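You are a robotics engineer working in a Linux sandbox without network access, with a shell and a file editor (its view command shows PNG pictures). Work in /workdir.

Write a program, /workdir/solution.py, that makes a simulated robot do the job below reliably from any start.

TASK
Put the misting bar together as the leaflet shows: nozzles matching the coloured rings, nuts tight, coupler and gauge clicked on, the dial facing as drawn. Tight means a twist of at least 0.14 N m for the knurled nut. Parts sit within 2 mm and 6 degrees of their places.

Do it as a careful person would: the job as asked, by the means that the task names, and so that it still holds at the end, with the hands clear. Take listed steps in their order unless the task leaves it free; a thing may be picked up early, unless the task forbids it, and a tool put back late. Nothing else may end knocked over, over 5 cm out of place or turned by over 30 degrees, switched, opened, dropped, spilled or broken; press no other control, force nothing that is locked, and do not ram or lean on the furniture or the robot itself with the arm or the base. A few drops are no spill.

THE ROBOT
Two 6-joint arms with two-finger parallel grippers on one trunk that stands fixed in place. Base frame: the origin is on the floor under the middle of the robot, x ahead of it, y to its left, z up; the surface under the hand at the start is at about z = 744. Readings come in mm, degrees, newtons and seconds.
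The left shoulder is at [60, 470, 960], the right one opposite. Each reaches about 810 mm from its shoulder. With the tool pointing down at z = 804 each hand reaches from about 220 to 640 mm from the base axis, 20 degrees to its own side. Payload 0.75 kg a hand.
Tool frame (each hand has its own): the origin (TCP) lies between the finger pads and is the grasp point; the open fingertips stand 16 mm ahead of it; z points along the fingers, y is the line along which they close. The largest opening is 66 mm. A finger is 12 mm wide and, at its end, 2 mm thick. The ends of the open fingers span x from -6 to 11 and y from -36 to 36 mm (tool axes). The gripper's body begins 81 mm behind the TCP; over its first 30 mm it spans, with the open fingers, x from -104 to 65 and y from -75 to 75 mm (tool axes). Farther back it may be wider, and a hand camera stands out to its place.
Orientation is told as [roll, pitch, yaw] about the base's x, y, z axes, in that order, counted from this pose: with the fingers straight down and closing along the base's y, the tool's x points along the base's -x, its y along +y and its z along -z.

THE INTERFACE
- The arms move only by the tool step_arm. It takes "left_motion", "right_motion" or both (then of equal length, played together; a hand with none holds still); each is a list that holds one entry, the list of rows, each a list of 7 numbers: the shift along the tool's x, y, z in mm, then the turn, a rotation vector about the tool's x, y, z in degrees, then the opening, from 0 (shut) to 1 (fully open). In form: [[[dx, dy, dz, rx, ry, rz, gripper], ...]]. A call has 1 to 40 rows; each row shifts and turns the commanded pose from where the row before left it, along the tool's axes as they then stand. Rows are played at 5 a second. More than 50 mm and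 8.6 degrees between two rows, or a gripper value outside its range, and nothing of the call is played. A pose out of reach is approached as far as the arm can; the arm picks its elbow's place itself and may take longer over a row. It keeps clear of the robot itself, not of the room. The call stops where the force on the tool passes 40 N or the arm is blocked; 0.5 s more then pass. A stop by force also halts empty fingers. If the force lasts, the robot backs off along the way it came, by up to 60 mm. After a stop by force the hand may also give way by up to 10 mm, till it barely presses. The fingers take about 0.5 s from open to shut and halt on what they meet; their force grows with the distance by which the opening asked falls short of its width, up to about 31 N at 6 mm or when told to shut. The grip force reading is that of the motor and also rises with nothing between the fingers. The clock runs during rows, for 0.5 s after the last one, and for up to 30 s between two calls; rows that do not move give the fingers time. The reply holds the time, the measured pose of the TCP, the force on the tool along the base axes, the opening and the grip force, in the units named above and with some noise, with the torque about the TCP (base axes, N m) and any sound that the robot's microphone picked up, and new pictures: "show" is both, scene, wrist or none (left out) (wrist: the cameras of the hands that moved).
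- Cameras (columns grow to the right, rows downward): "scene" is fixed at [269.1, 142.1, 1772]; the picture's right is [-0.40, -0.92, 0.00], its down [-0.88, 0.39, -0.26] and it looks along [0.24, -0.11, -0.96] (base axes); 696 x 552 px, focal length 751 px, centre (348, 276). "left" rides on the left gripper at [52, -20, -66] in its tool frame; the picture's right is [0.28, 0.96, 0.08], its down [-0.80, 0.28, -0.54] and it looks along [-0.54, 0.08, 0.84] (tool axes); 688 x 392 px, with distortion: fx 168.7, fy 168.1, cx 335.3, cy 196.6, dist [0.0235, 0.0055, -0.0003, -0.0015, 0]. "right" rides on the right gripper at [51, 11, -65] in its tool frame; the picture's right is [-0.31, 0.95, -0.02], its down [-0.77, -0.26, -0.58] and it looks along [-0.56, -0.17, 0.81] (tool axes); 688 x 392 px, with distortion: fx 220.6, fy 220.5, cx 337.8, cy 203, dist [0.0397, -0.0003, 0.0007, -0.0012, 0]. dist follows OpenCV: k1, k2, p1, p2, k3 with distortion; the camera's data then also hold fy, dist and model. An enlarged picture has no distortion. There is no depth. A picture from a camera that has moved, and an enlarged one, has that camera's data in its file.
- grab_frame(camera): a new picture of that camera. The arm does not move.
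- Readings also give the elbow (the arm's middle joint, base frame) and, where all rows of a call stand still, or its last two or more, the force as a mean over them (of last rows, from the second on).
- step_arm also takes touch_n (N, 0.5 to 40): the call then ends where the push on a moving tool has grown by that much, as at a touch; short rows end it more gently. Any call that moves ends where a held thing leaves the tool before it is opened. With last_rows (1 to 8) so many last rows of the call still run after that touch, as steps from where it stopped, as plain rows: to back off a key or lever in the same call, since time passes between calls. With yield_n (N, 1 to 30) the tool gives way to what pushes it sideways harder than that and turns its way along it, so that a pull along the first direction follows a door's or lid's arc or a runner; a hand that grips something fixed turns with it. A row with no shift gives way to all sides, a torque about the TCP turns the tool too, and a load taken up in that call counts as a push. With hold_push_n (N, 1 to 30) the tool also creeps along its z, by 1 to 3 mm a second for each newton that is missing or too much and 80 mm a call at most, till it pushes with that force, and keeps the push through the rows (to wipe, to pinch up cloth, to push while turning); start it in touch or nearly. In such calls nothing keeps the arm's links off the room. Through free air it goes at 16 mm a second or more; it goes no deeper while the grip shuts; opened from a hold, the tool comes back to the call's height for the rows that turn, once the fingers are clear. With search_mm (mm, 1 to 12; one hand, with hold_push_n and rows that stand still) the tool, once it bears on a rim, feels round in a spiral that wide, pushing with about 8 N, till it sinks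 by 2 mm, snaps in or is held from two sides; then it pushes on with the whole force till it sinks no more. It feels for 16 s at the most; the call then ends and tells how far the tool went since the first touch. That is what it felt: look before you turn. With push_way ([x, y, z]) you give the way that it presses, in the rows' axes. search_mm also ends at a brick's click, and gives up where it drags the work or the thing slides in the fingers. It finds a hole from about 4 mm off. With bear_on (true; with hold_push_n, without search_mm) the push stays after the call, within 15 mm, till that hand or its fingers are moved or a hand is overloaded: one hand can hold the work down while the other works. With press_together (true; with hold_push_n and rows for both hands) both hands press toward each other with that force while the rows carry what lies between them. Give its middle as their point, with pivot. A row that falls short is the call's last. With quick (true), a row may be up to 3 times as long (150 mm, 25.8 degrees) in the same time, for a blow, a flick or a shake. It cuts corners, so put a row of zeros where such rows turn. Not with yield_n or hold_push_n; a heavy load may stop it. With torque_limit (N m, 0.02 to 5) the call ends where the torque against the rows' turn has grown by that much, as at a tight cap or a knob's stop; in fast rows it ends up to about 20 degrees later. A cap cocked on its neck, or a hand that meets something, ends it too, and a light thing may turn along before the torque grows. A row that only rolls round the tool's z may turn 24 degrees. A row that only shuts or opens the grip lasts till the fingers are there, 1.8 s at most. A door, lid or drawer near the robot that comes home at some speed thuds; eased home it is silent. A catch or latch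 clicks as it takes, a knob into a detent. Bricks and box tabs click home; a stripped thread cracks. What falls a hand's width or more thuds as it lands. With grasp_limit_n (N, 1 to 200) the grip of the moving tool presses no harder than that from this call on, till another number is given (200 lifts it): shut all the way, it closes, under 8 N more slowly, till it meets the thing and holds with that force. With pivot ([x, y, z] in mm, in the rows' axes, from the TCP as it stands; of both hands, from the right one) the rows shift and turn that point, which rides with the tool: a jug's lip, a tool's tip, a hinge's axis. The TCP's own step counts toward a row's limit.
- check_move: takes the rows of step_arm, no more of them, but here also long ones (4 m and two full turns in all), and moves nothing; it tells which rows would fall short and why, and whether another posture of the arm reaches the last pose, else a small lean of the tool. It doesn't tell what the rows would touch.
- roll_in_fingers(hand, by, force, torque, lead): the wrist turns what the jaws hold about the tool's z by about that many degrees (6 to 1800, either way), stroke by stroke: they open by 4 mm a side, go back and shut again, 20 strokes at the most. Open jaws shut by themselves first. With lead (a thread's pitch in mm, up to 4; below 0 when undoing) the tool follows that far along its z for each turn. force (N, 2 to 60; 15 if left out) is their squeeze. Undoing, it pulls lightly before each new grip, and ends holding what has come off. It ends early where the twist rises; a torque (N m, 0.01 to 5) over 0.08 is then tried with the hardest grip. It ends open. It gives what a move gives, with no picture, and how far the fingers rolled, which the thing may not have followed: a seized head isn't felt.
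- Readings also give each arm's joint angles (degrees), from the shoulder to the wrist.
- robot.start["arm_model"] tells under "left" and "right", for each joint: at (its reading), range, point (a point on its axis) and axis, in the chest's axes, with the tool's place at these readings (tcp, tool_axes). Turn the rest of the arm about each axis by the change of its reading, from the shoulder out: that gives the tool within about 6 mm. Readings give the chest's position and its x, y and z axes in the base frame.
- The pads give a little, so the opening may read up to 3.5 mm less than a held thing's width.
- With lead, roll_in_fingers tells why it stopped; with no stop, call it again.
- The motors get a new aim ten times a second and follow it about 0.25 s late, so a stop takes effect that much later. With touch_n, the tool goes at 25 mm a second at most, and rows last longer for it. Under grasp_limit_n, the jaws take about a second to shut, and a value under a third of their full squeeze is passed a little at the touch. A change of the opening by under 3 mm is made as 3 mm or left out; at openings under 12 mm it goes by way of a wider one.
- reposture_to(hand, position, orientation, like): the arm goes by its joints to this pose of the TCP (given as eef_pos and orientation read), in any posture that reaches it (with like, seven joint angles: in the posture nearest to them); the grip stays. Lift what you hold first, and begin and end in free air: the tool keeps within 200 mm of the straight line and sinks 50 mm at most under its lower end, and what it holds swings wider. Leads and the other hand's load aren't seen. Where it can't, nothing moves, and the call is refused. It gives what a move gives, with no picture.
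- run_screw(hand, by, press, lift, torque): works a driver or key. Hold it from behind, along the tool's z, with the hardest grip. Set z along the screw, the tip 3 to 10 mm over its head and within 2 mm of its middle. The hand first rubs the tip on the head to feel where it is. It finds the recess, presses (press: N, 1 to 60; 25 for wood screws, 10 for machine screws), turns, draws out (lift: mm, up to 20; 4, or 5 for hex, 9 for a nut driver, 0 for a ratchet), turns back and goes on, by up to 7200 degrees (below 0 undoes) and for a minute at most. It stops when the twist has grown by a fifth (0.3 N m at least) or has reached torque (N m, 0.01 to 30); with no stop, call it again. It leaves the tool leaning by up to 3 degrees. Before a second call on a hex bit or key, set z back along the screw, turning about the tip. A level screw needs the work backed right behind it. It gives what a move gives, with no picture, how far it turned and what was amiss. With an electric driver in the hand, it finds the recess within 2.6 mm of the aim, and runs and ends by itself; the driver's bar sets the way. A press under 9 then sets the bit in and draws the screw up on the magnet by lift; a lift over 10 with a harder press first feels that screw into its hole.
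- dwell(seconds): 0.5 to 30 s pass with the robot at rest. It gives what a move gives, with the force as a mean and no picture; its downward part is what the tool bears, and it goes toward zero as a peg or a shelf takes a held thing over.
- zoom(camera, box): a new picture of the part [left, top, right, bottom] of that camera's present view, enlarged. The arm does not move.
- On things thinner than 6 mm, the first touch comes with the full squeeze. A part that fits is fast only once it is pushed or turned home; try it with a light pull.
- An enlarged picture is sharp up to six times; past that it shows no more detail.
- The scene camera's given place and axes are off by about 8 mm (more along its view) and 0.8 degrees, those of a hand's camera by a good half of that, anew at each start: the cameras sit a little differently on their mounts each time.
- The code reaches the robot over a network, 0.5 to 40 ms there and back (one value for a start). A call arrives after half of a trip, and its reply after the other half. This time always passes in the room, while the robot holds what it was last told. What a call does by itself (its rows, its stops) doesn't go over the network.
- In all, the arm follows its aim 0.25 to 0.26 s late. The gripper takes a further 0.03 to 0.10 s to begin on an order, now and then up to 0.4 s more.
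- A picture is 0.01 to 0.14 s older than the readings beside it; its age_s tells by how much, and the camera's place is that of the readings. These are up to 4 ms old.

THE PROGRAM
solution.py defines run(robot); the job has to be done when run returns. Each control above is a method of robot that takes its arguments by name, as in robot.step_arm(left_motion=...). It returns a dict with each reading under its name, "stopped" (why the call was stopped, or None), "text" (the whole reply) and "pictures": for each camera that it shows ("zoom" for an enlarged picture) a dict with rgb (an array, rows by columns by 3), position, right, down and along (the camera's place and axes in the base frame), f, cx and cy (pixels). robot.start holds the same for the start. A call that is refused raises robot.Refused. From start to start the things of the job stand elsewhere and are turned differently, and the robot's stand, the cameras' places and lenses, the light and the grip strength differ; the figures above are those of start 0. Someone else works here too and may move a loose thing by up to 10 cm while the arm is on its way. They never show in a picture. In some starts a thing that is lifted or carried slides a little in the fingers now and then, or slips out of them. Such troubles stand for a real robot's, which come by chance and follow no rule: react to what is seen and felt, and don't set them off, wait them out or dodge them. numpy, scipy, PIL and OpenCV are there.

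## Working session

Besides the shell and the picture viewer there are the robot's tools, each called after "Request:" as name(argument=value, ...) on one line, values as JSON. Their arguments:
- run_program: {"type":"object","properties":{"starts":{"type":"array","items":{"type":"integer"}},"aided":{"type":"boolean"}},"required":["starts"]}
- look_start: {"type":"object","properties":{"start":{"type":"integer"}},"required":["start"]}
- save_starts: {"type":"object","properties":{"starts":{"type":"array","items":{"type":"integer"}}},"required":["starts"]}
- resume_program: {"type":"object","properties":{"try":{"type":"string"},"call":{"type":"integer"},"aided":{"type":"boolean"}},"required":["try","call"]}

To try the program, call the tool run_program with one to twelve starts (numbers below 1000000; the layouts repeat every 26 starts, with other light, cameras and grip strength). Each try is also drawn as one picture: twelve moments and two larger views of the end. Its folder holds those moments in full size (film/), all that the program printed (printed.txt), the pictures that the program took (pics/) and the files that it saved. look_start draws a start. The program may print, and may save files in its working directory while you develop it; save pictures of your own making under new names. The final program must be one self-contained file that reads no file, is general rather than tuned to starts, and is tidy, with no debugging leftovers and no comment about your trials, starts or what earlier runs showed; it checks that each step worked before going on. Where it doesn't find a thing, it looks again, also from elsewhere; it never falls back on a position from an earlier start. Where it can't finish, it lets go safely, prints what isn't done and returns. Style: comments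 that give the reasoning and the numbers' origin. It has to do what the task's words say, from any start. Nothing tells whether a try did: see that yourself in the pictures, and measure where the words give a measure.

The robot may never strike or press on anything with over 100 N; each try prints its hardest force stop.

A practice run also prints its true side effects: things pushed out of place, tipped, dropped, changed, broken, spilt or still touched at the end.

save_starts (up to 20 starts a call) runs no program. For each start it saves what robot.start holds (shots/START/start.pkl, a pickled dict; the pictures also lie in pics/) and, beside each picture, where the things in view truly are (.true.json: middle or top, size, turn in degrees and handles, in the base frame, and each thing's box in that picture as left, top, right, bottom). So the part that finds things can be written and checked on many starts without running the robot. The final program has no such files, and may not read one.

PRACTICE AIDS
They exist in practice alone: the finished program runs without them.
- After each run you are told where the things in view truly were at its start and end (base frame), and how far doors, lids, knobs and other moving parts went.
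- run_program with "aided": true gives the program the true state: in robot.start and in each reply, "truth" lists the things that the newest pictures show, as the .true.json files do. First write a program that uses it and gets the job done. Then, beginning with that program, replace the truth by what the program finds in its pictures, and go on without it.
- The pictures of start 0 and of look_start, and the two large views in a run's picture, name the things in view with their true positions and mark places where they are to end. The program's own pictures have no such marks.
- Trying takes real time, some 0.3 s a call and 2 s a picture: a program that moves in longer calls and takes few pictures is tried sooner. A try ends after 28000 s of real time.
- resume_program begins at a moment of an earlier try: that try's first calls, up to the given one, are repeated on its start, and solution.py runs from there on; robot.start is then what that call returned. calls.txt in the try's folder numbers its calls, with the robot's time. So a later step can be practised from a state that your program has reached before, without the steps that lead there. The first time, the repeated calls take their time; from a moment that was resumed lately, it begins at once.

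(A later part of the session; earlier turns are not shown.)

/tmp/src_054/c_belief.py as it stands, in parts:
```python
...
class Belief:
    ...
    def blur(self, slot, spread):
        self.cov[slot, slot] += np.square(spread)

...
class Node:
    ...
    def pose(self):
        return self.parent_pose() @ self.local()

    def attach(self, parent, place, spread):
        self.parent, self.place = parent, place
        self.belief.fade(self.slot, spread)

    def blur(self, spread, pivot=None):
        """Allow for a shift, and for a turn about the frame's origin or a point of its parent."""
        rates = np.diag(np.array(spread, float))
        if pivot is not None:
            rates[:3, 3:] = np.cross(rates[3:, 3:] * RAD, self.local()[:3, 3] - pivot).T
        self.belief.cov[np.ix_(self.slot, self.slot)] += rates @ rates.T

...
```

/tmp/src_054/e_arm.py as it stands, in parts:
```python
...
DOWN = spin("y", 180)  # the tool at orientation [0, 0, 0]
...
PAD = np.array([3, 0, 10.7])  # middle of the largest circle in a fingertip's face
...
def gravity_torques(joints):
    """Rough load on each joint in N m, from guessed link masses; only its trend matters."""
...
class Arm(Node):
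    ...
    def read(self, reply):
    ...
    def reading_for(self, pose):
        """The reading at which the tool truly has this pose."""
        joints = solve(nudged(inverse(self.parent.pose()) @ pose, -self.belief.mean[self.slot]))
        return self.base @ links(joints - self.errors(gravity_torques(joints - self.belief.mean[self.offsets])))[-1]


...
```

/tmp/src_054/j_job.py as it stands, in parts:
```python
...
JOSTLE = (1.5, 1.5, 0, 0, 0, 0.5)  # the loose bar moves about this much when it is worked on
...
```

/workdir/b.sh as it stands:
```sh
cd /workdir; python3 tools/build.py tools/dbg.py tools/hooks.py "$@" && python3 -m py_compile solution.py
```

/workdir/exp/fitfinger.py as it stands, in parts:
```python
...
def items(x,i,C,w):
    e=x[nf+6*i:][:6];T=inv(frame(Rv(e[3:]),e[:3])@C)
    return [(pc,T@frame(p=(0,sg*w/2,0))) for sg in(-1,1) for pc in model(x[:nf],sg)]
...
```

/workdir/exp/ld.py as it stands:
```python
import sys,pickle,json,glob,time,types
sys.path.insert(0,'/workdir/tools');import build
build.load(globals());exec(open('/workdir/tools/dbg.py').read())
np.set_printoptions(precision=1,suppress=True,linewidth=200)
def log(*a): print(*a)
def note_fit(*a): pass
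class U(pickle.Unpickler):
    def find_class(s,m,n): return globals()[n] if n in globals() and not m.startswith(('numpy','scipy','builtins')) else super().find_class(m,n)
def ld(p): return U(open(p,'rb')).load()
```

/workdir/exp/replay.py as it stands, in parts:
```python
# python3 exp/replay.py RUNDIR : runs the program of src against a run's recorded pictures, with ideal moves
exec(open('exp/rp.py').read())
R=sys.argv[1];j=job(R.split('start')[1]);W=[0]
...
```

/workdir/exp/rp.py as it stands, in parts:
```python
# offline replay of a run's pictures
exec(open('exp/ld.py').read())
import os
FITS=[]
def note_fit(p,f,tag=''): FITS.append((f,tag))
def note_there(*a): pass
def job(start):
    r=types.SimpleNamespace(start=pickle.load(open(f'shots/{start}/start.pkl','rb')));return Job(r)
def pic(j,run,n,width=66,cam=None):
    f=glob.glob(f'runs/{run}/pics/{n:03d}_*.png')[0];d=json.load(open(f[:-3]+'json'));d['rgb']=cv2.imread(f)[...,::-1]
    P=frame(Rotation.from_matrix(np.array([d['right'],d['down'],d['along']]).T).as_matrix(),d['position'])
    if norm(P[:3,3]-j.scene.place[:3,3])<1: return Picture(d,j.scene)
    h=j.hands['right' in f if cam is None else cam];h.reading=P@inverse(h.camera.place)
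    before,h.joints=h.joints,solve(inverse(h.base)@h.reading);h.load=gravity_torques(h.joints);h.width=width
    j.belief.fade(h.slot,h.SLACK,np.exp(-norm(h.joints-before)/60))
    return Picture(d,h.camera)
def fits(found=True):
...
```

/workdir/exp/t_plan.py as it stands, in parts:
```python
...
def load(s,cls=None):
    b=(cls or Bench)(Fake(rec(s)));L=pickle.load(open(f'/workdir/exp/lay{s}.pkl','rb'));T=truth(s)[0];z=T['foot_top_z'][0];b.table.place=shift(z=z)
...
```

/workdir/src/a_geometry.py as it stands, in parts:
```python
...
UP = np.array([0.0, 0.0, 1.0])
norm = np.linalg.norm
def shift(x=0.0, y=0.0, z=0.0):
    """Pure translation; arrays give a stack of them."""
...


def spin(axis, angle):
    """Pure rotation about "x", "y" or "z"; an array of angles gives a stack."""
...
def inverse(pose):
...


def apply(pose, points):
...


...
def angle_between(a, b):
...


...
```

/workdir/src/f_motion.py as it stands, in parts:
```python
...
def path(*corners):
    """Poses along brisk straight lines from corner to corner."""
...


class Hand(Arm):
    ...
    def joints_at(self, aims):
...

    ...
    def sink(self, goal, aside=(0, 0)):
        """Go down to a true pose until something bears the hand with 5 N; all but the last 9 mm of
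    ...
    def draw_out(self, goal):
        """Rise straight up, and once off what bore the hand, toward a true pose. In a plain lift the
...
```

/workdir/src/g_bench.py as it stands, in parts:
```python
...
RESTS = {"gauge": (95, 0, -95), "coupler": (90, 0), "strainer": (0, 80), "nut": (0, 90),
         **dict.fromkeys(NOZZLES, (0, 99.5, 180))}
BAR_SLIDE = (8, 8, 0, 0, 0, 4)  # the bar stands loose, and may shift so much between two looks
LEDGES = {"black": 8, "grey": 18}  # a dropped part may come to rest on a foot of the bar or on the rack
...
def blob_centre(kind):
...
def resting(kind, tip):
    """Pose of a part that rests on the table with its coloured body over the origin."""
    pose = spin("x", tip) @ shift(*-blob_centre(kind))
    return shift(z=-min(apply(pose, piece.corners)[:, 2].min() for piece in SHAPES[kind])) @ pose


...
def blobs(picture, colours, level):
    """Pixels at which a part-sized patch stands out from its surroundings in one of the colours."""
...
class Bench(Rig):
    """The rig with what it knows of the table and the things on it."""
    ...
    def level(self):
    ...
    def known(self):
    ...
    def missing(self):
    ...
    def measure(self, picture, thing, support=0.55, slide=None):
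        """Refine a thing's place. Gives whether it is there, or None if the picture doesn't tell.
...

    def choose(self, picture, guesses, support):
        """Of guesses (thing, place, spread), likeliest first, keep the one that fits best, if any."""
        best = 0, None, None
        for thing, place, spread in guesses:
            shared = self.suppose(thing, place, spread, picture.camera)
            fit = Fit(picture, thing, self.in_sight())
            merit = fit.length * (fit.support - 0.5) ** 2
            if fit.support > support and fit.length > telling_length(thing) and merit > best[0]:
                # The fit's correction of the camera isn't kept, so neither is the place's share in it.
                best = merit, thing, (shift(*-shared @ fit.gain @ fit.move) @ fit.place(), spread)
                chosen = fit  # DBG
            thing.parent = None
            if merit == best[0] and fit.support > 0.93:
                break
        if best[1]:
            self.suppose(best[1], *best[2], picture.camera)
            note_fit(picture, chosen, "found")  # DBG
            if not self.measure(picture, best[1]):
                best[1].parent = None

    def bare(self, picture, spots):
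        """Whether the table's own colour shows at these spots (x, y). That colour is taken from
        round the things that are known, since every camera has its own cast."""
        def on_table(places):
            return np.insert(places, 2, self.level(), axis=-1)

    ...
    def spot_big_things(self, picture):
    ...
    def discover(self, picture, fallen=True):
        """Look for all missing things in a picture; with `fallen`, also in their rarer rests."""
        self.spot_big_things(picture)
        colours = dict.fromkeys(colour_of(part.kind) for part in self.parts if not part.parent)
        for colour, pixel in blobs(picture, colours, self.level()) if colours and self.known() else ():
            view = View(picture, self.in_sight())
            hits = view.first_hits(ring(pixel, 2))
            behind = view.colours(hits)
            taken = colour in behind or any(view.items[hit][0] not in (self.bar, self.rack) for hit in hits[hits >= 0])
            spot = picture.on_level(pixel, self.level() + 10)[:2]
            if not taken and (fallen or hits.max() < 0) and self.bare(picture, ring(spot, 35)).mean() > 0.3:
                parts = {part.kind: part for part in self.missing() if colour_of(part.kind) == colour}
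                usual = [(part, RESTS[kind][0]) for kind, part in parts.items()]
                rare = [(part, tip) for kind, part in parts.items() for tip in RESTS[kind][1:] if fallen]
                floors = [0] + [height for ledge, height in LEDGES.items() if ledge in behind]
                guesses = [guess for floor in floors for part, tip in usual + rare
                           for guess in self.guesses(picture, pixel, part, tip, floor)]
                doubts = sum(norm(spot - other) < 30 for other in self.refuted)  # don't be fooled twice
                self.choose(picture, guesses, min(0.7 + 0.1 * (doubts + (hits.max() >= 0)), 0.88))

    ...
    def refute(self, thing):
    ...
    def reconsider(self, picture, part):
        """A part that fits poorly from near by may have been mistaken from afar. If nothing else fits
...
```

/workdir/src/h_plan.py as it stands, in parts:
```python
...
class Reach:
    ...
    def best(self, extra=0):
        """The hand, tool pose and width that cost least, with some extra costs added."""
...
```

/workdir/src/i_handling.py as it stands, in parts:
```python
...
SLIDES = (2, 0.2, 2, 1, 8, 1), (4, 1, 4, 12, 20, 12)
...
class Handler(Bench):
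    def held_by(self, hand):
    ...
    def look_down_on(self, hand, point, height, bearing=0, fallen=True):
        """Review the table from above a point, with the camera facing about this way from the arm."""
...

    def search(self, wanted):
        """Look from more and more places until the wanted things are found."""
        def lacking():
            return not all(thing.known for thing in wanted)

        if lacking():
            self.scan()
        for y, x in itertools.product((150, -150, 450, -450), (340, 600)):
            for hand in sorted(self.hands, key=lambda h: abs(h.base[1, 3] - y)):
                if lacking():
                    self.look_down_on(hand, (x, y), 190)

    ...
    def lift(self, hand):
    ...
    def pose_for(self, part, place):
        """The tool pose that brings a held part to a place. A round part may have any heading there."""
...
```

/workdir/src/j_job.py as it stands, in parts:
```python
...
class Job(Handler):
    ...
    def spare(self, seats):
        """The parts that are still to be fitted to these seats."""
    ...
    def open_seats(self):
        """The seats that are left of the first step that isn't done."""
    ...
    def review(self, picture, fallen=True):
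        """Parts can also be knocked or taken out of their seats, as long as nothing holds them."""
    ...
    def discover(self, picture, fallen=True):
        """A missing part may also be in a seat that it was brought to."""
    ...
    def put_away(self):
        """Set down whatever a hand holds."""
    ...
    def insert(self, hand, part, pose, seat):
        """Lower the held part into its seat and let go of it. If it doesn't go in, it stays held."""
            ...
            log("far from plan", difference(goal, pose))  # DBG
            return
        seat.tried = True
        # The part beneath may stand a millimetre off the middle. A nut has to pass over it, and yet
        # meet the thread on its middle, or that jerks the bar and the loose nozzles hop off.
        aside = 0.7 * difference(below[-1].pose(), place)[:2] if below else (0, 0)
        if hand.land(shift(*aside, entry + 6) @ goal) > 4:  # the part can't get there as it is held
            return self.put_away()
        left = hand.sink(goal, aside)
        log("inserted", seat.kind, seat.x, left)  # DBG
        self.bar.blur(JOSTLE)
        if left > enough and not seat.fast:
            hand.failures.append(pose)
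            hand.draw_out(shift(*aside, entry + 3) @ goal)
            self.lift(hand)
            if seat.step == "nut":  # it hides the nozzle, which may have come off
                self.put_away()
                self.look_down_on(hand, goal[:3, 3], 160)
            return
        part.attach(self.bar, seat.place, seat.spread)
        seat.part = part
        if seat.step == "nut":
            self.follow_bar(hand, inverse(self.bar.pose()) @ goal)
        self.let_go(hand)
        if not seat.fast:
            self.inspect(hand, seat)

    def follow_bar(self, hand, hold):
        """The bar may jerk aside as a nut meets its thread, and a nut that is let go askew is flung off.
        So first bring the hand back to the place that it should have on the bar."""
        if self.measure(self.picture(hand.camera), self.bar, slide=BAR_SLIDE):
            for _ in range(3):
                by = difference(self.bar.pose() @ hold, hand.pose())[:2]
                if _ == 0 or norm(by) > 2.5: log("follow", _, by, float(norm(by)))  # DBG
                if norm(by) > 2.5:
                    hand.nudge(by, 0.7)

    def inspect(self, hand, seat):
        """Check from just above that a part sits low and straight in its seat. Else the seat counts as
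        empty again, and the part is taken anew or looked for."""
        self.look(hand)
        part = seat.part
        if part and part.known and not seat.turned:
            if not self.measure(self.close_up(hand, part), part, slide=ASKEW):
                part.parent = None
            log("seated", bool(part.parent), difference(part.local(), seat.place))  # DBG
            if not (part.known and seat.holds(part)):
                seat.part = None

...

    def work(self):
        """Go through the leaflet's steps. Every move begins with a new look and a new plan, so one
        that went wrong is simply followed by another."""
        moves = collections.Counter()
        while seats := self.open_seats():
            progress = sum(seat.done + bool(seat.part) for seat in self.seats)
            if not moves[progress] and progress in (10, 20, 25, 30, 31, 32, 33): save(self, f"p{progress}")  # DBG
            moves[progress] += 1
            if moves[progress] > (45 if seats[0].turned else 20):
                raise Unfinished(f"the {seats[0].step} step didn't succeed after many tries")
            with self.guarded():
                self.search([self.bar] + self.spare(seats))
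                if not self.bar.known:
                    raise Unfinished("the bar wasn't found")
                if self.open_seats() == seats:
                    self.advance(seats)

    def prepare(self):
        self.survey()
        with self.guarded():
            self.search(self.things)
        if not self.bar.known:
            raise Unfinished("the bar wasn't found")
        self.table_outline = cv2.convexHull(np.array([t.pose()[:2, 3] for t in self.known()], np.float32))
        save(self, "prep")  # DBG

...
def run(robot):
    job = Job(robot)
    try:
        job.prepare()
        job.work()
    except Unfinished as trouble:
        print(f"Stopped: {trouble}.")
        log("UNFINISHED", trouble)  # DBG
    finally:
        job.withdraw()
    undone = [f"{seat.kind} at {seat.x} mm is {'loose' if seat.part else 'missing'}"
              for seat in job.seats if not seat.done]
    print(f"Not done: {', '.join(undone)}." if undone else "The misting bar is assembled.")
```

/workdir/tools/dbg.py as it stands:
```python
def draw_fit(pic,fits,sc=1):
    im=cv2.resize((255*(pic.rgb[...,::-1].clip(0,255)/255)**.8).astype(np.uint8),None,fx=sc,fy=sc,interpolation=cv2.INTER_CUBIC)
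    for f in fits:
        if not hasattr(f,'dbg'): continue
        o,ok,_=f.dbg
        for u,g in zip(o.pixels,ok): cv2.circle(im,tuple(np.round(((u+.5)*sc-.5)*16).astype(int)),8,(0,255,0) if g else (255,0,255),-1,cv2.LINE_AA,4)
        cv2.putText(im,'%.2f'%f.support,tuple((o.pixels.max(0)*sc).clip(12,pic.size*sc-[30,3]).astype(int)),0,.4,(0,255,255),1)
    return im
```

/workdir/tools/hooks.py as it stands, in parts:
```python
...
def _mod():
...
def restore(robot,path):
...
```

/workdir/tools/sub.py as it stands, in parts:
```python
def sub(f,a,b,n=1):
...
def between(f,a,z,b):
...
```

```bash
cd /workdir && SKIP="343 344" python3 exp/replay.py 087_start2079 419 > v/rp.txt 2>&1; cat > exp/t_2079.py <<'E'
exec(open('exp/rp.py').read())
R='087_start2079';j=ld('exp/j419.pkl')[0]
def put(xy,x):
    n=min((p for p in j.parts if p.kind=='nut' and p.parent is j.table),key=lambda p:norm(p.pose()[:2,3]-xy));s=[s for s in j.seats if s.kind=='nut' and s.x==x][0]
    n.attach(j.bar,s.place,s.spread);s.part=n;s.tried=True
def st(n): print(n,fits(False),'| miss',[t.kind for t in j.missing()],'| spare',[(p.kind,p.pose()[:3,3].round(),p.parent is j.bar) for p in j.spare(j.seats) if p.known and p.kind!='coupler'])
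j.review(pic(j,R,419,45.6));st(419);put((446,-241),120)
j.review(pic(j,R,444,45.8));st(444)
j.review(pic(j,R,449,45.6));st(449);put((424,-68),0)
j.review(pic(j,R,473,45.8));st(473)
p=pic(j,R,478,45.6);j.review(p);st(478)
for n in j.spare(j.open_seats()):
    if n.known: j.reconsider(p,n);st('rec')
for n in range(480,487): j.discover(pic(j,R,n),False);st(n)
for n in (488,491): j.review(pic(j,R,n));st(n)
E
python3 exp/t_2079.py 2>&1 | sed 's/array//g' | cut -c1-330
```

```text
419 bar0.94/365 lea0.87/131 rac0.00/0 gau1.00/89 cou0.00/0 nut1.00/20 nut0.97/115 nut0.00/0 | miss [] | spare [('gauge', ([ 519., -214.,  760.]), False), ('nut', ([ 567., -205.,  746.]), False), ('nut', ([ 446., -242.,  746.]), False), ('nut', ([425., -69., 746.]), False)]
444 bar0.93/910 lea1.00/182 rac0.00/0 gau0.95/199 cou0.00/0 nut0.00/0 nut1.00/30 | miss [] | spare [('gauge', ([ 519., -214.,  760.]), False), ('nut', ([ 567., -205.,  746.]), False), ('nut', ([425., -69., 746.]), False)]
449 gau1.00/22 cou0.00/0 nut1.00/25 nut0.98/102 | miss [] | spare [('gauge', ([ 519., -214.,  760.]), False), ('nut', ([ 567., -205.,  746.]), False), ('nut', ([425., -69., 746.]), False)]
473 bar0.96/327 lea1.00/208 rac0.00/0 gau0.96/81 cou0.00/0 nut1.00/33 | miss [] | spare [('gauge', ([ 519., -214.,  760.]), False), ('nut', ([ 567., -205.,  745.]), False)]
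478 gau0.98/196 cou0.00/0 nut1.00/9 | miss [] | spare [('gauge', ([ 519., -214.,  760.]), False), ('nut', ([ 567., -205.,  745.]), False)]
rec  | miss [] | spare [('gauge', ([ 519., -214.,  760.]), False), ('nut', ([ 567., -205.,  745.]), False)]
480  | miss [] | spare [('gauge', ([ 519., -214.,  760.]), False), ('nut', ([ 567., -205.,  745.]), False)]
481  | miss [] | spare [('gauge', ([ 519., -214.,  760.]), False), ('nut', ([ 567., -205.,  745.]), False)]
482  | miss [] | spare [('gauge', ([ 519., -214.,  760.]), False), ('nut', ([ 567., -205.,  745.]), False)]
483  | miss [] | spare [('gauge', ([ 519., -214.,  760.]), False), ('nut', ([ 567., -205.,  745.]), False)]
484  | miss [] | spare [('gauge', ([ 519., -214.,  760.]), False), ('nut', ([ 567., -205.,  745.]), False)]
485  | miss [] | spare [('gauge', ([ 519., -214.,  760.]), False), ('nut', ([ 567., -205.,  745.]), False)]
486  | miss [] | spare [('gauge', ([ 519., -214.,  760.]), False), ('nut', ([ 567., -205.,  745.]), False)]
488 bar0.91/1149 lea1.00/420 rac1.00/744 gau0.93/106 cou0.97/182 nut1.00/29 | miss [] | spare [('gauge', ([ 519., -214.,  760.]), False), ('nut', ([ 567., -205.,  745.]), False)]
491 bar0.89/961 lea1.00/127 rac0.99/594 gau0.00/0 cou0.72/136 nut0.00/0 | miss [] | spare [('gauge', ([ 518., -214.,  760.]), False), ('nut', ([ 566., -205.,  745.]), False)]
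```

```bash
cd /workdir && grep "^[0-9] see\|^[0-9][0-9] see" v/rp.txt | head -8 | cut -c1-420; python3 - <<'E'
s=open('exp/t_2079.py').read()
s=s.replace("    if n.known: j.reconsider(p,n);st('rec')","    j.refute(n)")
s=s.replace("for n in range(480,487)","for c,px in blobs(pic(j,R,480),['black'],j.level()): print(px.round(),end='')\nprint()\nfor n in range(480,487)")
open('exp/t_2079.py','w').write(s)
E
python3 exp/t_2079.py 2>&1 | sed 's/array//g' | cut -c1-330 | tail -10
```

```text
1 see +bar0.91/1299[534.  46.] bar0.91/1296 +lea0.89/534[700. -10.] lea0.88/526 +rac1.00/630[401. 191.] rac1.00/630
8 see +red1.00/69[626.  34.] red1.00/69 +cou0.97/176[439. 368.] cou0.96/171 +str1.00/68[608. 308.] str1.00/68 +str1.00/64[485. 307.] str1.00/64 +str1.00/66[ 420. -164.] str1.00/66 +str0.93/49[398. -79.] str0.93/49 +gre0.93/59[ 368. -397.] gre0.93/59 +nut1.00/71[414.  31.] nut1.00/71 +nut1.00/115[436. -63.] nut1.00/115 +nut1.00/113[ 458. -235.] nut1.00/113 +nut0.77/115[ 579. -198.] nut0.70/115
9 see +gau0.99/190[ 530. -207.] gau0.99/187
18 see bar0.94/1083 lea0.99/340 rac1.00/490 gau0.96/57 cou0.91/170 red1.00/71 gre0.00/0 str0.98/85 str0.96/43 str1.00/69 str0.00/0 nut0.00/0 nut0.00/0 nut1.00/136 nut1.00/121 +str1.00/67[447. 201.] str1.00/67 +nut0.99/148[307. 314.] nut0.99/148
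21 see bar0.92/1195 lea0.99/228 rac1.00/540 gau0.93/104 cou0.00/0 red1.00/69 gre1.00/73 str1.00/72 str1.00/67 str1.00/76 str0.00/0 str0.00/0 nut0.00/0 nut0.00/0 nut1.00/117 nut1.00/114 nut1.00/114 +yel0.85/70[ 298. -187.] yel0.85/70 +yel1.00/72[ 321. -245.] yel0.95/72
24 see bar0.89/182 lea1.00/200 rac0.99/571 gau0.00/0 cou0.99/168 red0.00/0 yel0.00/0 gre0.00/0 yel0.00/0 str1.00/70 str0.00/0 str0.00/0 str0.96/58 str1.00/62 nut0.00/0 nut0.00/0 nut0.00/0 nut0.00/0 nut1.00/123
26 see fin1.00/101
28 see fin1.00/79
[363. 290.][353. 244.][354. 253.][361. 508.][289. 251.][250. 283.][342. 338.][247. 213.][317. 358.][237. 397.][270. 234.][274. 390.][293. 351.][386. 471.][237. 310.][386. 345.][ 80. 363.][411. 432.][340. 401.][246. 204.]
480 +nut1.00/114[ 354. -114.] nut1.00/114 | miss [] | spare [('gauge', ([ 519., -214.,  760.]), False), ('nut', ([ 354., -114.,  745.]), False)]
481  | miss [] | spare [('gauge', ([ 519., -214.,  760.]), False), ('nut', ([ 354., -114.,  745.]), False)]
482  | miss [] | spare [('gauge', ([ 519., -214.,  760.]), False), ('nut', ([ 354., -114.,  745.]), False)]
483  | miss [] | spare [('gauge', ([ 519., -214.,  760.]), False), ('nut', ([ 354., -114.,  745.]), False)]
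484  | miss [] | spare [('gauge', ([ 519., -214.,  760.]), False), ('nut', ([ 354., -114.,  745.]), False)]
485  | miss [] | spare [('gauge', ([ 519., -214.,  760.]), False), ('nut', ([ 354., -114.,  745.]), False)]
486  | miss [] | spare [('gauge', ([ 519., -214.,  760.]), False), ('nut', ([ 354., -114.,  745.]), False)]
488 bar0.91/1149 lea1.00/420 rac1.00/744 gau0.97/140 cou0.97/182 nut0.00/0 | miss [] | spare [('gauge', ([ 519., -214.,  760.]), False), ('nut', ([ 354., -114.,  745.]), False)]
491 bar0.89/961 lea1.00/127 rac0.99/594 gau0.00/0 cou0.72/136 nut0.00/0 | miss [] | spare [('gauge', ([ 518., -214.,  760.]), False), ('nut', ([ 354., -114.,  745.]), False)]
```

```bash
cd /workdir && python3 - <<'E'
s=open('exp/t_2079.py').read()
s=s.replace("for c,px in blobs(pic(j,R,480),['black'],j.level()): print(px.round(),end='')\nprint()\n","for h in j.hands: h.reading=h.reading_for(h.base@shift(200,0,90)@DOWN);h.joints=h.joints_at(h.reading);h.load=gravity_torques(h.joints)\n")
open('exp/t_2079.py','w').write(s)
E
python3 exp/t_2079.py 2>&1 | sed 's/array//g' | cut -c1-330 | tail -9
```

```text
480  | miss ['nut'] | spare [('gauge', ([ 519., -214.,  760.]), False)]
481  | miss ['nut'] | spare [('gauge', ([ 519., -214.,  760.]), False)]
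482  | miss ['nut'] | spare [('gauge', ([ 519., -214.,  760.]), False)]
483  | miss ['nut'] | spare [('gauge', ([ 519., -214.,  760.]), False)]
484  | miss ['nut'] | spare [('gauge', ([ 519., -214.,  760.]), False)]
485  | miss ['nut'] | spare [('gauge', ([ 519., -214.,  760.]), False)]
486  | miss ['nut'] | spare [('gauge', ([ 519., -214.,  760.]), False)]
488 bar0.91/1149 lea1.00/420 rac1.00/744 gau0.97/140 cou0.97/182 | miss ['nut'] | spare [('gauge', ([ 519., -214.,  760.]), False)]
491 bar0.89/962 lea1.00/127 rac0.99/594 gau0.00/0 cou0.72/136 +nut0.70/57[483. -42.] nut0.68/57 | miss [] | spare [('gauge', ([ 518., -214.,  760.]), False), ('nut', ([483., -42., 762.]), False)]
```

```bash
cd /workdir && rm -rf keep/src_087 && cp -r src keep/src_087 && cat tools/sub.py && python3 - <<'E'
import sys;sys.path.insert(0,'tools')
from sub import *
sub('g','''BAR_SLIDE = (8''','''ON_RIM = (82, -82)  # a dropped gauge may also stay on the rim of its head, like a wheel
BAR_SLIDE = (8''')
sub('g','''    pose = spin("x", tip) @ shift(*-blob_centre(kind))''','''    pose = spin("x", tip) @ spin("z", 90 * (tip in ON_RIM)) @ shift(*-blob_centre(kind))''')
sub('g','''                rare = [(part, tip) for kind, part in parts.items() for tip in RESTS[kind][1:] if fallen]
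''','''                rare = [(part, tip) for kind, part in parts.items() if fallen
                        for tip in RESTS[kind][1:] + ON_RIM * (kind == "gauge")]
''')
sub('g','''    def choose(self, picture''','''    def buried(self, part):
        """Whether a part would reach deep into another thing. A gauge's head and the shadow under the
        bar both look much like a nut, whose middle is 10 mm from its outside."""
        middle, clear = apply(part.pose(), blob_centre(part.kind)), 7 if part.kind == "nut" else 2
        return any((piece.planes @ inverse(other.pose()) @ np.r_[middle, 1]).max() < clear
                   for other in self.known() if other is not part for piece in other.pieces)

    def choose(self, picture''')
sub('g','''                best[1].parent = None

''','''                best[1].parent = None
            for part in self.parts:
                if part.parent is self.table and self.buried(part):
                    log("buried", part.kind, part.pose()[:3, 3])  # DBG
                    part.parent = None

''')
sub('j','''        left = hand.sink(goal, aside)
''','''        left, hold = hand.sink(goal, aside), inverse(self.bar.pose()) @ goal
''')
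sub('j','''        if left > enough and not seat.fast:
            hand.failures.append(pose)
            hand.draw_out(shift(*aside, entry + 3) @ goal)
''','''        if (left > enough and not seat.fast) or (seat.step == "nut" and self.wedged(hand, part, seat)):
            hand.failures.append(pose)
            hand.draw_out(shift(*aside, entry + 3) @ self.bar.pose() @ hold)
''')
sub('j','''        if seat.step == "nut":
            self.follow_bar(hand, inverse(self.bar.pose()) @ goal)
''','')
between('j','    def follow_bar(','    def inspect(','''    def wedged(self, hand, nut, seat):
        """The bar may jerk as a nut meets its thread, and leave the nut askew on the tipped nozzle.
        If it were let go like that, both would be flung off."""
        picture = self.picture(hand.camera)
        self.measure(picture, self.bar, slide=BAR_SLIDE)
        self.measure(picture, nut, slide=SLIDES[0])
        place = inverse(self.bar.pose() @ seat.place) @ nut.pose()
        log("wedged?", place[:3, 3], float(norm(place[:2, 3])), float(angle_between(place[:3, 2], UP)))  # DBG
        return norm(place[:2, 3]) > 2.8 or angle_between(place[:3, 2], UP) > 10

''')
E
sed -n 228,262p src/j_job.py
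cat > exp/t_wedge.py <<'E'
exec(open('exp/rp.py').read())
R=sys.argv[1];j=job(R.split('start')[1])
def log(*a):
    if a[0] in('wedged?','slid','buried'): print(*[round(x,1) if isinstance(x,float) else x for x in a],end=' ')
F=sorted((int(os.path.basename(f).split('_')[0]),os.path.basename(f).split('_')[1][:-4]) for f in glob.glob(f'runs/{R}/pics/*.png'))[3:]
j.spot_big_things(pic(j,R,1))
for h in j.hands: h.reading=h.reading_for(h.base@shift(200,0,90)@DOWN);h.joints=h.joints_at(h.reading);h.load=gravity_torques(h.joints)
k=0;side=None
for n,c in F[1:]:
    if c in('left','right'):
        side=c=='right';k+=1;w=40
        if k>6: break
        j.review(pic(j,R,n),False)
    elif side is None: j.discover(pic(j,R,n),False)
    else: j.measure(pic(j,R,n,w,side),j.hands[side].fingers);w=66
for s in j.seats[:10]:
    s.part=j.spare([s])[0];s.part.attach(j.bar,s.place,s.spread)
for i in range(20,len(F)-3):
    (a,ca),(z,cz),(b,cb),(c,cc)=F[i:i+4]
    if ca==cb==cc!='zoom' and cz=='zoom' and b-z>7 and c-b<7 and a<700 and j.spare(j.seats[10:15]):
        h=j.hands[ca=='right'];o=j.hands[ca!='right'];o.joints=o.joints_at(o.base@shift(200,0,90)@DOWN)
        p=pic(j,R,a,31.)
        if apply(h.pose(),PAD)[2]<j.level()+110: continue
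        nut=j.spare(j.seats[10:15])[0]
        nut.attach(h,inverse(h.pose())@shift(*apply(h.pose(),PAD)-9.5*UP),(1.2,.4,1.2,2,3,2))
        j.bar.blur((4,4,0,0,0,2));Bench.review(j,p);FITS.clear()
        if not j.bar.known: print('nobar');nut.parent=None;continue
        j.measure(pic(j,R,z,31.,ca=='right'),nut,slide=SLIDES[0])
        s=min(j.seats[10:15],key=lambda s:norm((j.bar.pose()@s.place-nut.pose())[:2,3]))
        j.bar.blur(JOSTLE);h.blur((0.15,0.15,0.15,0.05,0.05,0.05));j.picture=lambda *x:pic(j,R,b,31.)
        print(R[-4:],b,end=' ');print(j.wedged(h,nut,s),fits(False));nut.attach(j.bar,s.place,s.spread);s.part=nut
E
nproc
```

```text
def sub(f,a,b,n=1):
    import glob
    if len(f)==1: f=glob.glob(f'/workdir/src/{f}_*.py')[0]
    s=open(f).read();assert a in s,(f,a);open(f,'w').write(s.replace(a,b,n))
def between(f,a,z,b):
    import glob
    if len(f)==1: f=glob.glob(f'/workdir/src/{f}_*.py')[0]
    s=open(f).read();i=s.index(a);j=s.index(z,i+1) if z else len(s);open(f,'w').write(s[:i]+b+s[j:])
        goal = self.pose_for(part, place)
        if apart(goal, pose) > 0.28:
            log("far from plan", difference(goal, pose))  # DBG
            return
        seat.tried = True
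        # The part beneath may stand a millimetre off the middle. A nut has to pass over it, and yet
        # meet the thread on its middle, or that jerks the bar and the loose nozzles hop off.
        aside = 0.7 * difference(below[-1].pose(), place)[:2] if below else (0, 0)
        if hand.land(shift(*aside, entry + 6) @ goal) > 4:  # the part can't get there as it is held
            return self.put_away()
        left, hold = hand.sink(goal, aside), inverse(self.bar.pose()) @ goal
        log("inserted", seat.kind, seat.x, left)  # DBG
        self.bar.blur(JOSTLE)
        if (left > enough and not seat.fast) or (seat.step == "nut" and self.wedged(hand, part, seat)):
            hand.failures.append(pose)
            hand.draw_out(shift(*aside, entry + 3) @ self.bar.pose() @ hold)
            self.lift(hand)
            if seat.step == "nut":  # it hides the nozzle, which may have come off
                self.put_away()
                self.look_down_on(hand, goal[:3, 3], 160)
            return
        part.attach(self.bar, seat.place, seat.spread)
        seat.part = part
        self.let_go(hand)
        if not seat.fast:
            self.inspect(hand, seat)

    def wedged(self, hand, nut, seat):
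        """The bar may jerk as a nut meets its thread, and leave the nut askew on the tipped nozzle.
        If it were let go like that, both would be flung off."""
        picture = self.picture(hand.camera)
        self.measure(picture, self.bar, slide=BAR_SLIDE)
        self.measure(picture, nut, slide=SLIDES[0])
        place = inverse(self.bar.pose() @ seat.place) @ nut.pose()
        log("wedged?", place[:3, 3], float(norm(place[:2, 3])), float(angle_between(place[:3, 2], UP)))  # DBG
2
```

Request:
save_starts(starts=[2078,2080,2081,2082,2083,2085,2086,2087,2088])

```text
shots/2078: start.pkl, pics/000_scene.true.json, pics/000_right.true.json, pics/000_left.true.json
shots/2080: start.pkl, pics/000_scene.true.json, pics/000_right.true.json, pics/000_left.true.json
shots/2081: start.pkl, pics/000_scene.true.json, pics/000_right.true.json, pics/000_left.true.json
shots/2082: start.pkl, pics/000_scene.true.json, pics/000_right.true.json, pics/000_left.true.json
shots/2083: start.pkl, pics/000_scene.true.json, pics/000_right.true.json, pics/000_left.true.json
shots/2085: start.pkl, pics/000_scene.true.json, pics/000_right.true.json, pics/000_left.true.json
shots/2086: start.pkl, pics/000_scene.true.json, pics/000_right.true.json, pics/000_left.true.json
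shots/2087: start.pkl, pics/000_scene.true.json, pics/000_right.true.json, pics/000_left.true.json
shots/2088: start.pkl, pics/000_scene.true.json, pics/000_right.true.json, pics/000_left.true.json
```

```bash
cd /workdir && time (ls runs | grep "^087_" | OMP_NUM_THREADS=1 OPENBLAS_NUM_THREADS=1 xargs -P 4 -I{} sh -c 'python3 exp/t_wedge.py {} > v/w_{}.txt 2>&1'); cat v/w_087*.txt | sed 's/wedged? //' | cut -c1-200
```

```text
2078 364 [-0.4  0.1 -0.5] 0.4 0.3 False nut0.96/79 bar0.86/608 nut0.89/75
2078 393 [-0.2 -0.2 -0.3] 0.3 0.4 False nut0.99/85 bar0.97/322 nut1.00/71
2078 420 slid nut 0.4 0.9 [-1.1  0.1  0.4 -0.   0.1 -0.5] [-0.2 -0.4 -0.4] 0.4 0.5 False nut0.89/81 bar0.96/170 nut0.88/66
2078 449 slid nut 0.8 1.0 [ 0.2 -0.1  0.1 -0.  -0.9 -0. ] [ 0.1 -0.2 -0. ] 0.2 0.9 False nut0.99/74 bar0.92/947 nut0.98/60
2078 507 [-0.6 -0.4 -0.6] 0.7 0.5 False nut1.00/68 bar0.99/295 nut0.98/56
buried nut [ 578.9 -197.5  744.5] slid bar 0.0 1.0 [-25.7   6.4   0.    0.    0.    1.7] 2079 379 [-0.2  0.2 -0.3] 0.3 0.2 False nut0.92/72 bar0.98/305 nut0.75/60
2079 412 [-0.   0.   0.1] 0.0 1.2 False nut0.88/81 bar0.95/190 nut0.95/73
2079 441 [-0.   0.4 -0.3] 0.4 0.7 False nut0.96/75 bar0.92/870 nut1.00/59
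2079 470 [ 0.5  0.4 -0.2] 0.7 0.4 False nut0.99/76 bar0.98/260 nut0.98/64
2080 349 [ 0.4  0.3 -0.3] 0.5 1.0 False nut0.99/76 bar0.93/562 nut0.99/72
2080 378 slid nut 0.3 1.0 [ 1.4 -0.2 -0.8  1.  -1.  -0.2] [-0.  -0.1  0.1] 0.1 1.1 False nut1.00/77 bar0.96/797 nut0.97/61
2080 411 slid nut 0.2 1.0 [ 1.5  0.1 -0.3 -0.2  2.   0. ] [-0.5  1.3  0.4] 1.4 2.0 False nut0.94/80 bar0.79/292 nut0.97/72
2080 445 [-0.9  0.5 -0.8] 1.0 0.0 False nut0.99/74 bar1.00/165 nut1.00/59
2080 475 [ 1.   0.5 -0.1] 1.2 0.6 False nut0.97/65 bar0.96/302 nut0.87/46
2081 342 [ 0.2 -0.4 -0.4] 0.5 0.9 False nut0.94/77 bar0.94/624 nut0.97/69
2081 370 [ 0.3  0.3 -0.7] 0.4 0.6 False nut0.94/78 bar0.93/200 nut0.94/65
2081 402 slid nut 0.6 0.9 [-0.2 -0.2 -0.2  1.4  4.  -0.8] [ 2.7  3.5 -0.5] 4.4 4.1 True nut0.97/78 bar0.97/250 nut0.93/61
2081 432 [-0.2 -0.   0.9] 0.2 0.2 False nut1.00/71 bar0.98/310 nut1.00/56
2081 460 [-0.2  0.2  0. ] 0.3 0.3 False nut0.97/74 bar0.93/598 nut1.00/57
2082 330 [ 0.3  0.1 -0.3] 0.3 0.5 False nut0.85/79 bar0.94/352 nut0.81/69
2082 364 slid nut 0.7 1.0 [ 0.5 -0.   0.2 -0.4 -1.4 -0.5] [-0.8  0.3 -0.7] 0.8 1.6 False nut0.95/77 bar0.92/180 nut1.00/66
2082 392 [-0.2  0.3 -0.2] 0.4 0.2 False nut1.00/77 bar0.97/355 nut0.97/62
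2082 420 [0.2 0.  0.1] 0.2 0.3 False nut0.96/77 bar0.98/202 nut0.86/65
2082 464 [-0.1  0.2 -0.2] 0.3 0.1 False nut0.97/79 bar0.98/537 nut0.98/59
2083 362 [-0.2  0.1 -0. ] 0.2 0.8 False nut0.91/64 bar0.98/402 nut0.86/65
2083 393 [ 0.   0.  -0.2] 0.0 1.5 False nut0.99/68 bar0.91/905 nut0.83/70
2083 423 slid nut 0.5 1.0 [-1.1 -0.1  0.2  0.3 -0.2 -0.1] [ 0.3  0.4 -0.4] 0.5 0.8 False nut1.00/76 bar0.95/320 nut1.00/67
2083 453 [-0.2  0.5 -0.5] 0.5 1.5 False nut0.96/77 bar0.92/215 nut0.98/64
2083 486 slid nut 0.2 1.0 [-2.4  0.  -0.3 -0.2 -6.9 -0.7] [-1.2  0.6  0.4] 1.3 7.1 False nut0.99/68 bar1.00/205 nut0.98/50
2084 336 [-0.2 -0.1 -0.1] 0.2 0.6 False nut0.85/78 bar0.91/322 nut0.89/74
2084 366 [-0.2  0.1 -0.4] 0.3 0.3 False nut0.94/78 bar0.96/172 nut0.94/65
2084 395 [ 0.5  0.5 -0. ] 0.7 2.0 False nut0.88/77 bar0.96/345 nut0.95/60
2084 424 [-0.4  0.4 -0.6] 0.5 0.3 False nut1.00/80 bar0.99/247 nut0.98/65
2084 452 [-0.4  0.2  0.1] 0.5 0.2 False nut1.00/67 bar0.91/247 nut0.93/40
2085 346 slid nut 0.6 0.9 [ 0.5  0.1 -0.  -0.1 -3.   0.1] [0.3 0.3 0.2] 0.4 3.5 False nut0.93/60 bar0.95/385 nut0.87/63
2085 378 [ 0.3  0.4 -0.2] 0.5 1.0 False nut0.82/73 bar0.98/227 nut0.84/62
2085 408 slid nut 0.0 0.9 [-1.2  0.  -1.9 -0.3 -2.1  0.2] [-0.4  0.  -0.1] 0.4 2.6 False nut0.93/76 bar0.98/237 nut0.91/69
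2085 537 [-0.1  0.1  0.1] 0.1 0.1 False nut0.95/76 bar0.97/462 nut0.97/68
2086 342 [ 0.2  0.  -0. ] 0.2 0.8 False nut0.88/66 bar0.93/322 nut0.72/64
2086 370 [-0.2  0.3 -0.3] 0.4 0.5 False nut0.91/76 bar0.96/762 nut0.93/71
2086 398 [ 0.1  0.  -0. ] 0.1 0.6 False nut0.97/74 bar0.89/95 nut0.91/55
2086 428 [-0.1  0.   0.2] 0.1 0.3 False nut0.99/78 bar0.99/617 nut0.95/63
2086 457 [-0.6  0.5 -0.3] 0.7 0.2 False nut0.96/68 bar0.98/335 nut0.76/54
2087 359 slid nut 0.6 1.0 [ 0.7 -0.   0.1  0.1  0.6  0.1] [ 0.1 -0.1 -0.3] 0.1 1.4 False nut0.99/72 bar0.96/527 nut0.96/75
2087 389 slid nut 0.7 1.0 [-0.8 -0.1  0.3  0.3 -0.1 -0.1] [-0.1  0.1 -0.2] 0.2 0.3 False nut0.92/78 bar0.93/427 nut0.97/71
2087 418 slid nut 0.6 0.8 [-0.9 -0.  -0.1  0.4 -2.5  0.3] [-0.2 -0.  -0.8] 0.2 1.1 False nut0.83/58 bar0.99/315 nut0.78/68
2087 449 [-0.1  0.1  0.1] 0.1 0.4 False nut1.00/77 bar0.99/267 nut0.98/59
2087 477 [ 0.1  0.1 -0. ] 0.1 0.7 False nut0.95/55 bar1.00/130 nut0.94/48
2088 364 [-0.  -0.3 -0.1] 0.3 0.3 False nut0.94/70 bar0.95/492 nut0.91/73
2088 392 [-0.3 -0.4  0.2] 0.5 1.0 False nut0.97/75 bar0.99/775 nut0.97/66
2088 424 [-0.7  0.1 -0.5] 0.7 0.6 False nut0.91/77 bar0.93/182 nut1.00/65
2088 451 [-0.6  0.1 -0.2] 0.6 0.4 False nut0.97/80 bar0.97/288 nut0.91/58
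nobar
2089 341 [ 0.   0.1 -0.2] 0.1 1.0 False nut0.89/70 bar0.90/337 nut0.90/59
2089 369 [ 0.1 -0.  -0.8] 0.2 0.9 False nut0.76/58 bar0.93/362 nut0.71/68
2089 398 slid nut 0.5 1.0 [ -2.9   0.   -1.2  -0.2 -17.2  -0.2] [0.9 4.  1.7] 4.1 16.7 True nut1.00/75 bar1.00/207 nut0.98/60
real	1m28.631s
user	2m51.160s
sys	0m2.843s
```

```bash
cd /workdir && python3 - <<'E'
import sys;sys.path.insert(0,'tools')
from sub import *
sub('i','''    def search(self, wanted):''','''    def search(self, wanted, bearing=0):''')
sub('i','''(x, y), 190)''','''(x, y), 190, bearing)''')
sub('j','''    def work(self):''','''    def work(self, bearing):''')
sub('j','''self.search([self.bar] + self.spare(seats))''','''self.search([self.bar] + self.spare(seats), bearing)''')
sub('j','''    def prepare(self):''','''    def persevere(self):
        """A step may only seem impossible because a part was mistaken or hidden. So before giving up,
        look for its parts afresh, with the cameras facing other ways."""
        for bearing in (0, 60):
            with contextlib.suppress(Unfinished):
                return self.work(bearing)
            log("AFRESH", bearing)  # DBG
            for part in self.spare(self.open_seats()):
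                if part.parent in (self.table, self.bar):
                    self.refute(part)
        self.work(-60)

    def prepare(self):''')
sub('j','''        job.work()''','''        job.persevere()''')
s=open('exp/t_wedge.py').read()
s=s.replace("j.picture=lambda","""
        if str(b) in sys.argv[2:]:
            j.__dict__.pop('picture',0);r,j.robot=j.robot,None;j.table_outline=OUT;pickle.dump((j,0),open(f'exp/w{R[-4:]}.pkl','wb'));j.robot=r
        j.picture=lambda""").replace("for s in j.seats[:10]:","OUT=cv2.convexHull(np.array([t.pose()[:2, 3] for t in j.known()], np.float32))\nif 'survey' in sys.argv: j.robot=None;j.table_outline=OUT;pickle.dump((j,0),open(f'exp/s{R[-4:]}.pkl','wb'));sys.exit()\nfor s in j.seats[:10]:")
open('exp/t_wedge.py','w').write(s)
E
cat exp/upto_nuts.py exp/notight.py
(python3 exp/t_wedge.py 087_start2081 402 >/dev/null & python3 exp/t_wedge.py 087_start2089 398 >/dev/null; python3 exp/t_wedge.py 087_start2084 survey; wait)
python3 - <<'E'
import glob,os
for R,b in(('087_start2081',402),('087_start2089',398)):
    F=sorted(int(os.path.basename(f).split('_')[0]) for f in glob.glob(f'runs/{R}/pics/*.png'))[3:]
    L=open(f'runs/{R}/calls.txt').read().split('\n');C=[l for l in L if 'grab' in l or 'zoom' in l];print(R,C[F.index(b)],L[L.index(C[F.index(b)])-3:][:10])
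E
cat > exp/t_rim.py <<'E'
exec(open('exp/rp.py').read())
R='087_start2084';j=ld('exp/s2084.pkl')[0]
for s in j.seats[:16]:
    s.part=j.spare([s])[0];s.part.attach(j.bar,shift(z=-6*(s.kind=='nut'))@s.place,s.spread);s.fast=s.turned=True
g=j.parts[0]
def st(n): print(n,fits(),g.known and (g.pose()[:3,3].round(),'axis z %.2f dial z %.2f'%(g.pose()[2,2],g.pose()[2,1])))
j.bar.blur((8,8,0,0,0,4));j.review(pic(j,R,1107))
for n in (1099,1100,1107,1110,1118,1132,1146,1160,1168,1181,1195,1203,1205,1206,1223,1228,1231):
    for h in j.hands: h.joints=h.joints_at(h.base@shift(200,0,90)@DOWN)
    g.parent=None;p=pic(j,R,n,52.8 if n in(1110,1118,1146,1160,1168,1195,1203) else 66);t=time.time()
    j.review(p) if p.camera.parent else j.discover(p,False);st(n)
E
python3 exp/t_rim.py 2>&1 | cut -c1-200
```

```text
def _stop(self,seat): raise Unfinished('test ends')
Job.screw=_stop
_run=run
def run(robot):
    import io
    with contextlib.redirect_stdout(io.StringIO()) as s: _run(robot)
    print(s.getvalue().split('\n')[0])
def _skip(self,seat): seat.fast=True
Job.screw=_skip
087_start2081 357 651.2 s grab_frame ['354 648.7 s step_arm', '355 650.0 s step_arm', '356 651.2 s step_arm', '357 651.2 s grab_frame', '358 653.3 s step_arm', '359 655.2 s step_arm', '360 656.3 s step_arm', '361 658.4 s step_arm', '362 658.5 s grab_frame', '363 658.7 s zoom']
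087_start2089 353 650.0 s grab_frame ['350 646.0 s step_arm', '351 648.5 s step_arm', '352 650.0 s step_arm', '353 650.0 s grab_frame', '354 652.1 s step_arm', '355 653.2 s step_arm', '356 655.3 s step_arm', '357 655.4 s grab_frame', '358 663.4 s step_arm', '359 663.4 s grab_frame']
gone gauge [640.8  71.6 753.3]
1099 +gau0.95/46[319.  -6.] False
1100  False
1107 +gau1.00/46[312.  -2.] (array([312.,  -2., 753.]), 'axis z -0.03 dial z 1.00')
1110 +gau0.87/250[312.  -4.] (array([312.,  -4., 751.]), 'axis z 0.12 dial z -0.04')
1118 +gau0.88/252[315.  -1.] (array([315.,  -1., 751.]), 'axis z 0.12 dial z -0.03')
1132 +gau0.90/229[315.  -1.] (array([315.,  -1., 750.]), 'axis z 0.12 dial z 0.03')
1146 +gau0.87/192[315.  -1.] (array([315.,  -1., 751.]), 'axis z 0.11 dial z 0.02')
1160 +gau0.86/251[315.  -1.] (array([315.,  -1., 750.]), 'axis z 0.11 dial z -0.03')
1168 +gau0.88/251[318.  -0.] (array([318.,  -0., 751.]), 'axis z 0.12 dial z -0.03')
1181 +gau0.90/230[318.   1.] (array([318.,   1., 750.]), 'axis z 0.12 dial z 0.03')
1195 +gau0.89/204[318.   0.] (array([318.,   0., 751.]), 'axis z 0.12 dial z 0.03')
1203 +gau0.91/254[337.   9.] (array([337.,   9., 751.]), 'axis z 0.12 dial z -0.03')
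1205  False
1206  False
1223  False
1228  False
1231  False
```

```bash
cd /workdir
cat > exp/x25.py <<'E'
def _stop(self,seat): raise SystemError('test ends')
Job.screw=_stop
def run(robot):
    j=restore(robot,'/workdir/exp/w2089.pkl' if robot.start['time_s']<650.6 else '/workdir/exp/w2081.pkl')
    for h in j.hands: h.read(robot.start);h.aim=h.reading.copy()
    hand=[h for h in j.hands if j.held_by(h)][0];part=j.held_by(hand)[0];hand.opening=0
    seat=min(j.seats[10:15],key=lambda s:norm((j.bar.pose()@s.place-part.pose())[:2,3]));seat.tried=True
    goal=j.pose_for(part,j.bar.pose()@seat.place);hold=inverse(j.bar.pose())@goal
    for n in j.spare(j.seats[10:15]):
        if n is not part: n.parent=None
    def show(tag):
        t=robot.grab_frame(camera='scene')['truth'];t=t['things'] if isinstance(t,dict) else t
        print(tag,hand.force,[(x['name'][:8],*x['centre'],x.get('tilt')) for x in t if x['name']=='misting bar' or x['centre'][2]>790 and norm(np.array(x['centre'][:2])-goal[:2,3])<35])
    show('start');print(j.wedged(hand,part,seat))
    for z in (6,14,31): hand.draw_out(shift(z=z)@j.bar.pose()@hold);show('draw')
    j.lift(hand);j.put_away();j.look_down_on(hand,goal[:3,3],160)
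    try: j.persevere()
    except SystemError: print('all nuts on')
E
bash b.sh exp/x25.py
```

```text
(no output)
```

Request:
resume_program(try="087_start2089", call=352, aided=true)

```text
start 2089: the program crashed; ended at 650 s after 0 calls; force stops 0; side effects: mb nut4 is still touched; picture: runs/094_start2089/film.png
truly, at the start (base frame, mm): misting bar middle [474.0, 2.0, 765.0], turned -94.0 degrees; strainer middle [300.0, 158.0, 751.0], turned -1.0 degrees; red nozzle middle [337.0, -47.0, 742.0], turned 145.0 degrees; strainer middle [325.0, -1.0, 751.0], turned -38.0 degrees; yellow nozzle middle [254.0, -15.0, 742.0], turned 8.0 degrees; strainer middle [556.0, 74.0, 751.0], turned 140.0 degrees; green nozzle middle [576.0, -186.0, 742.0], turned 99.0 degrees; strainer middle [568.0, 5.0, 751.0], turned 95.0 degrees; green nozzle middle [379.0, -63.0, 742.0], turned -19.0 degrees; strainer middle [399.0, 80.0, 751.0], turned -84.0 degrees; yellow nozzle middle [281.0, 111.0, 742.0], turned 152.0 degrees; knurled nut middle [351.0, -242.0, 744.0], turned -93.0 degrees; knurled nut middle [335.0, -339.0, 744.0], turned -2.0 degrees; knurled nut middle [435.0, -343.0, 744.0], turned 4.0 degrees; knurled nut middle [300.0, -178.0, 744.0], turned -72.0 degrees; knurled nut middle [203.0, -243.0, 744.0], turned 149.0 degrees
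truly, at the end (base frame, mm): misting bar middle [473.0, 4.0, 765.0], turned -94.0 degrees; strainer middle [481.0, 124.0, 793.0], turned 41.0 degrees; red nozzle middle [481.0, 124.0, 815.0], turned 110.0 degrees; green nozzle middle [469.0, -55.0, 815.0], turned 101.0 degrees; green nozzle middle [474.0, -3.0, 818.0], turned 12.0 degrees; strainer middle [477.0, 64.0, 793.0], turned 179.0 degrees; yellow nozzle middle [477.0, 64.0, 815.0], turned 102.0 degrees; knurled nut middle [464.0, -115.0, 808.0], turned 174.0 degrees; knurled nut middle [468.0, -56.0, 808.0], turned -97.0 degrees; knurled nut middle [300.0, -178.0, 744.0], turned -72.0 degrees; knurled nut middle [475.0, -1.0, 810.0], turned 37.0 degrees; hose coupler middle [425.0, -248.0, 746.0], turned -140.0 degrees; pressure gauge middle [560.0, -56.0, 745.0], turned -147.0 degrees; strainer holder middle [356.0, 161.0, 743.0], turned -94.0 degrees; leaflet middle [730.0, -43.0, 866.0], turned -87.0 degrees
Traceback (most recent call last):
  File "solution.py", line 2186, in run
    j=restore(robot,'/workdir/exp/w2089.pkl' if robot.start['time_s']<650.6 else '/workdir/exp/w2081.pkl')
  File "solution.py", line 2178, in restore
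    _mod();j,NC[0]=pickle.load(open(path,'rb'));j.robot=robot;return j
                   ~~~~~~~~~~~^^^^^^^^^^^^^^^^^
```

```bash
cd /workdir && python3 - <<'E'
import sys;sys.path.insert(0,'tools')
from sub import *
sub('/workdir/tools/dbg.py',"_mod();j,NC[0]=pickle.load(open(path,'rb'))","""class U(pickle.Unpickler):
        def find_class(s,m,n): return globals()[n] if n in globals() and not m.startswith(('numpy','scipy','builtins')) else super().find_class(m,n)
    j,NC[0]=U(open(path,'rb')).load()""")
E
bash b.sh exp/x25.py
```

```text
Traceback (most recent call last):
  File "<stdin>", line 3, in <module>
  File "/workdir/tools/sub.py", line 4, in sub
    s=open(f).read();assert a in s,(f,a);open(f,'w').write(s.replace(a,b,n))
                            ^^^^^^
AssertionError: ('/workdir/tools/dbg.py', "_mod();j,NC[0]=pickle.load(open(path,'rb'))")
```

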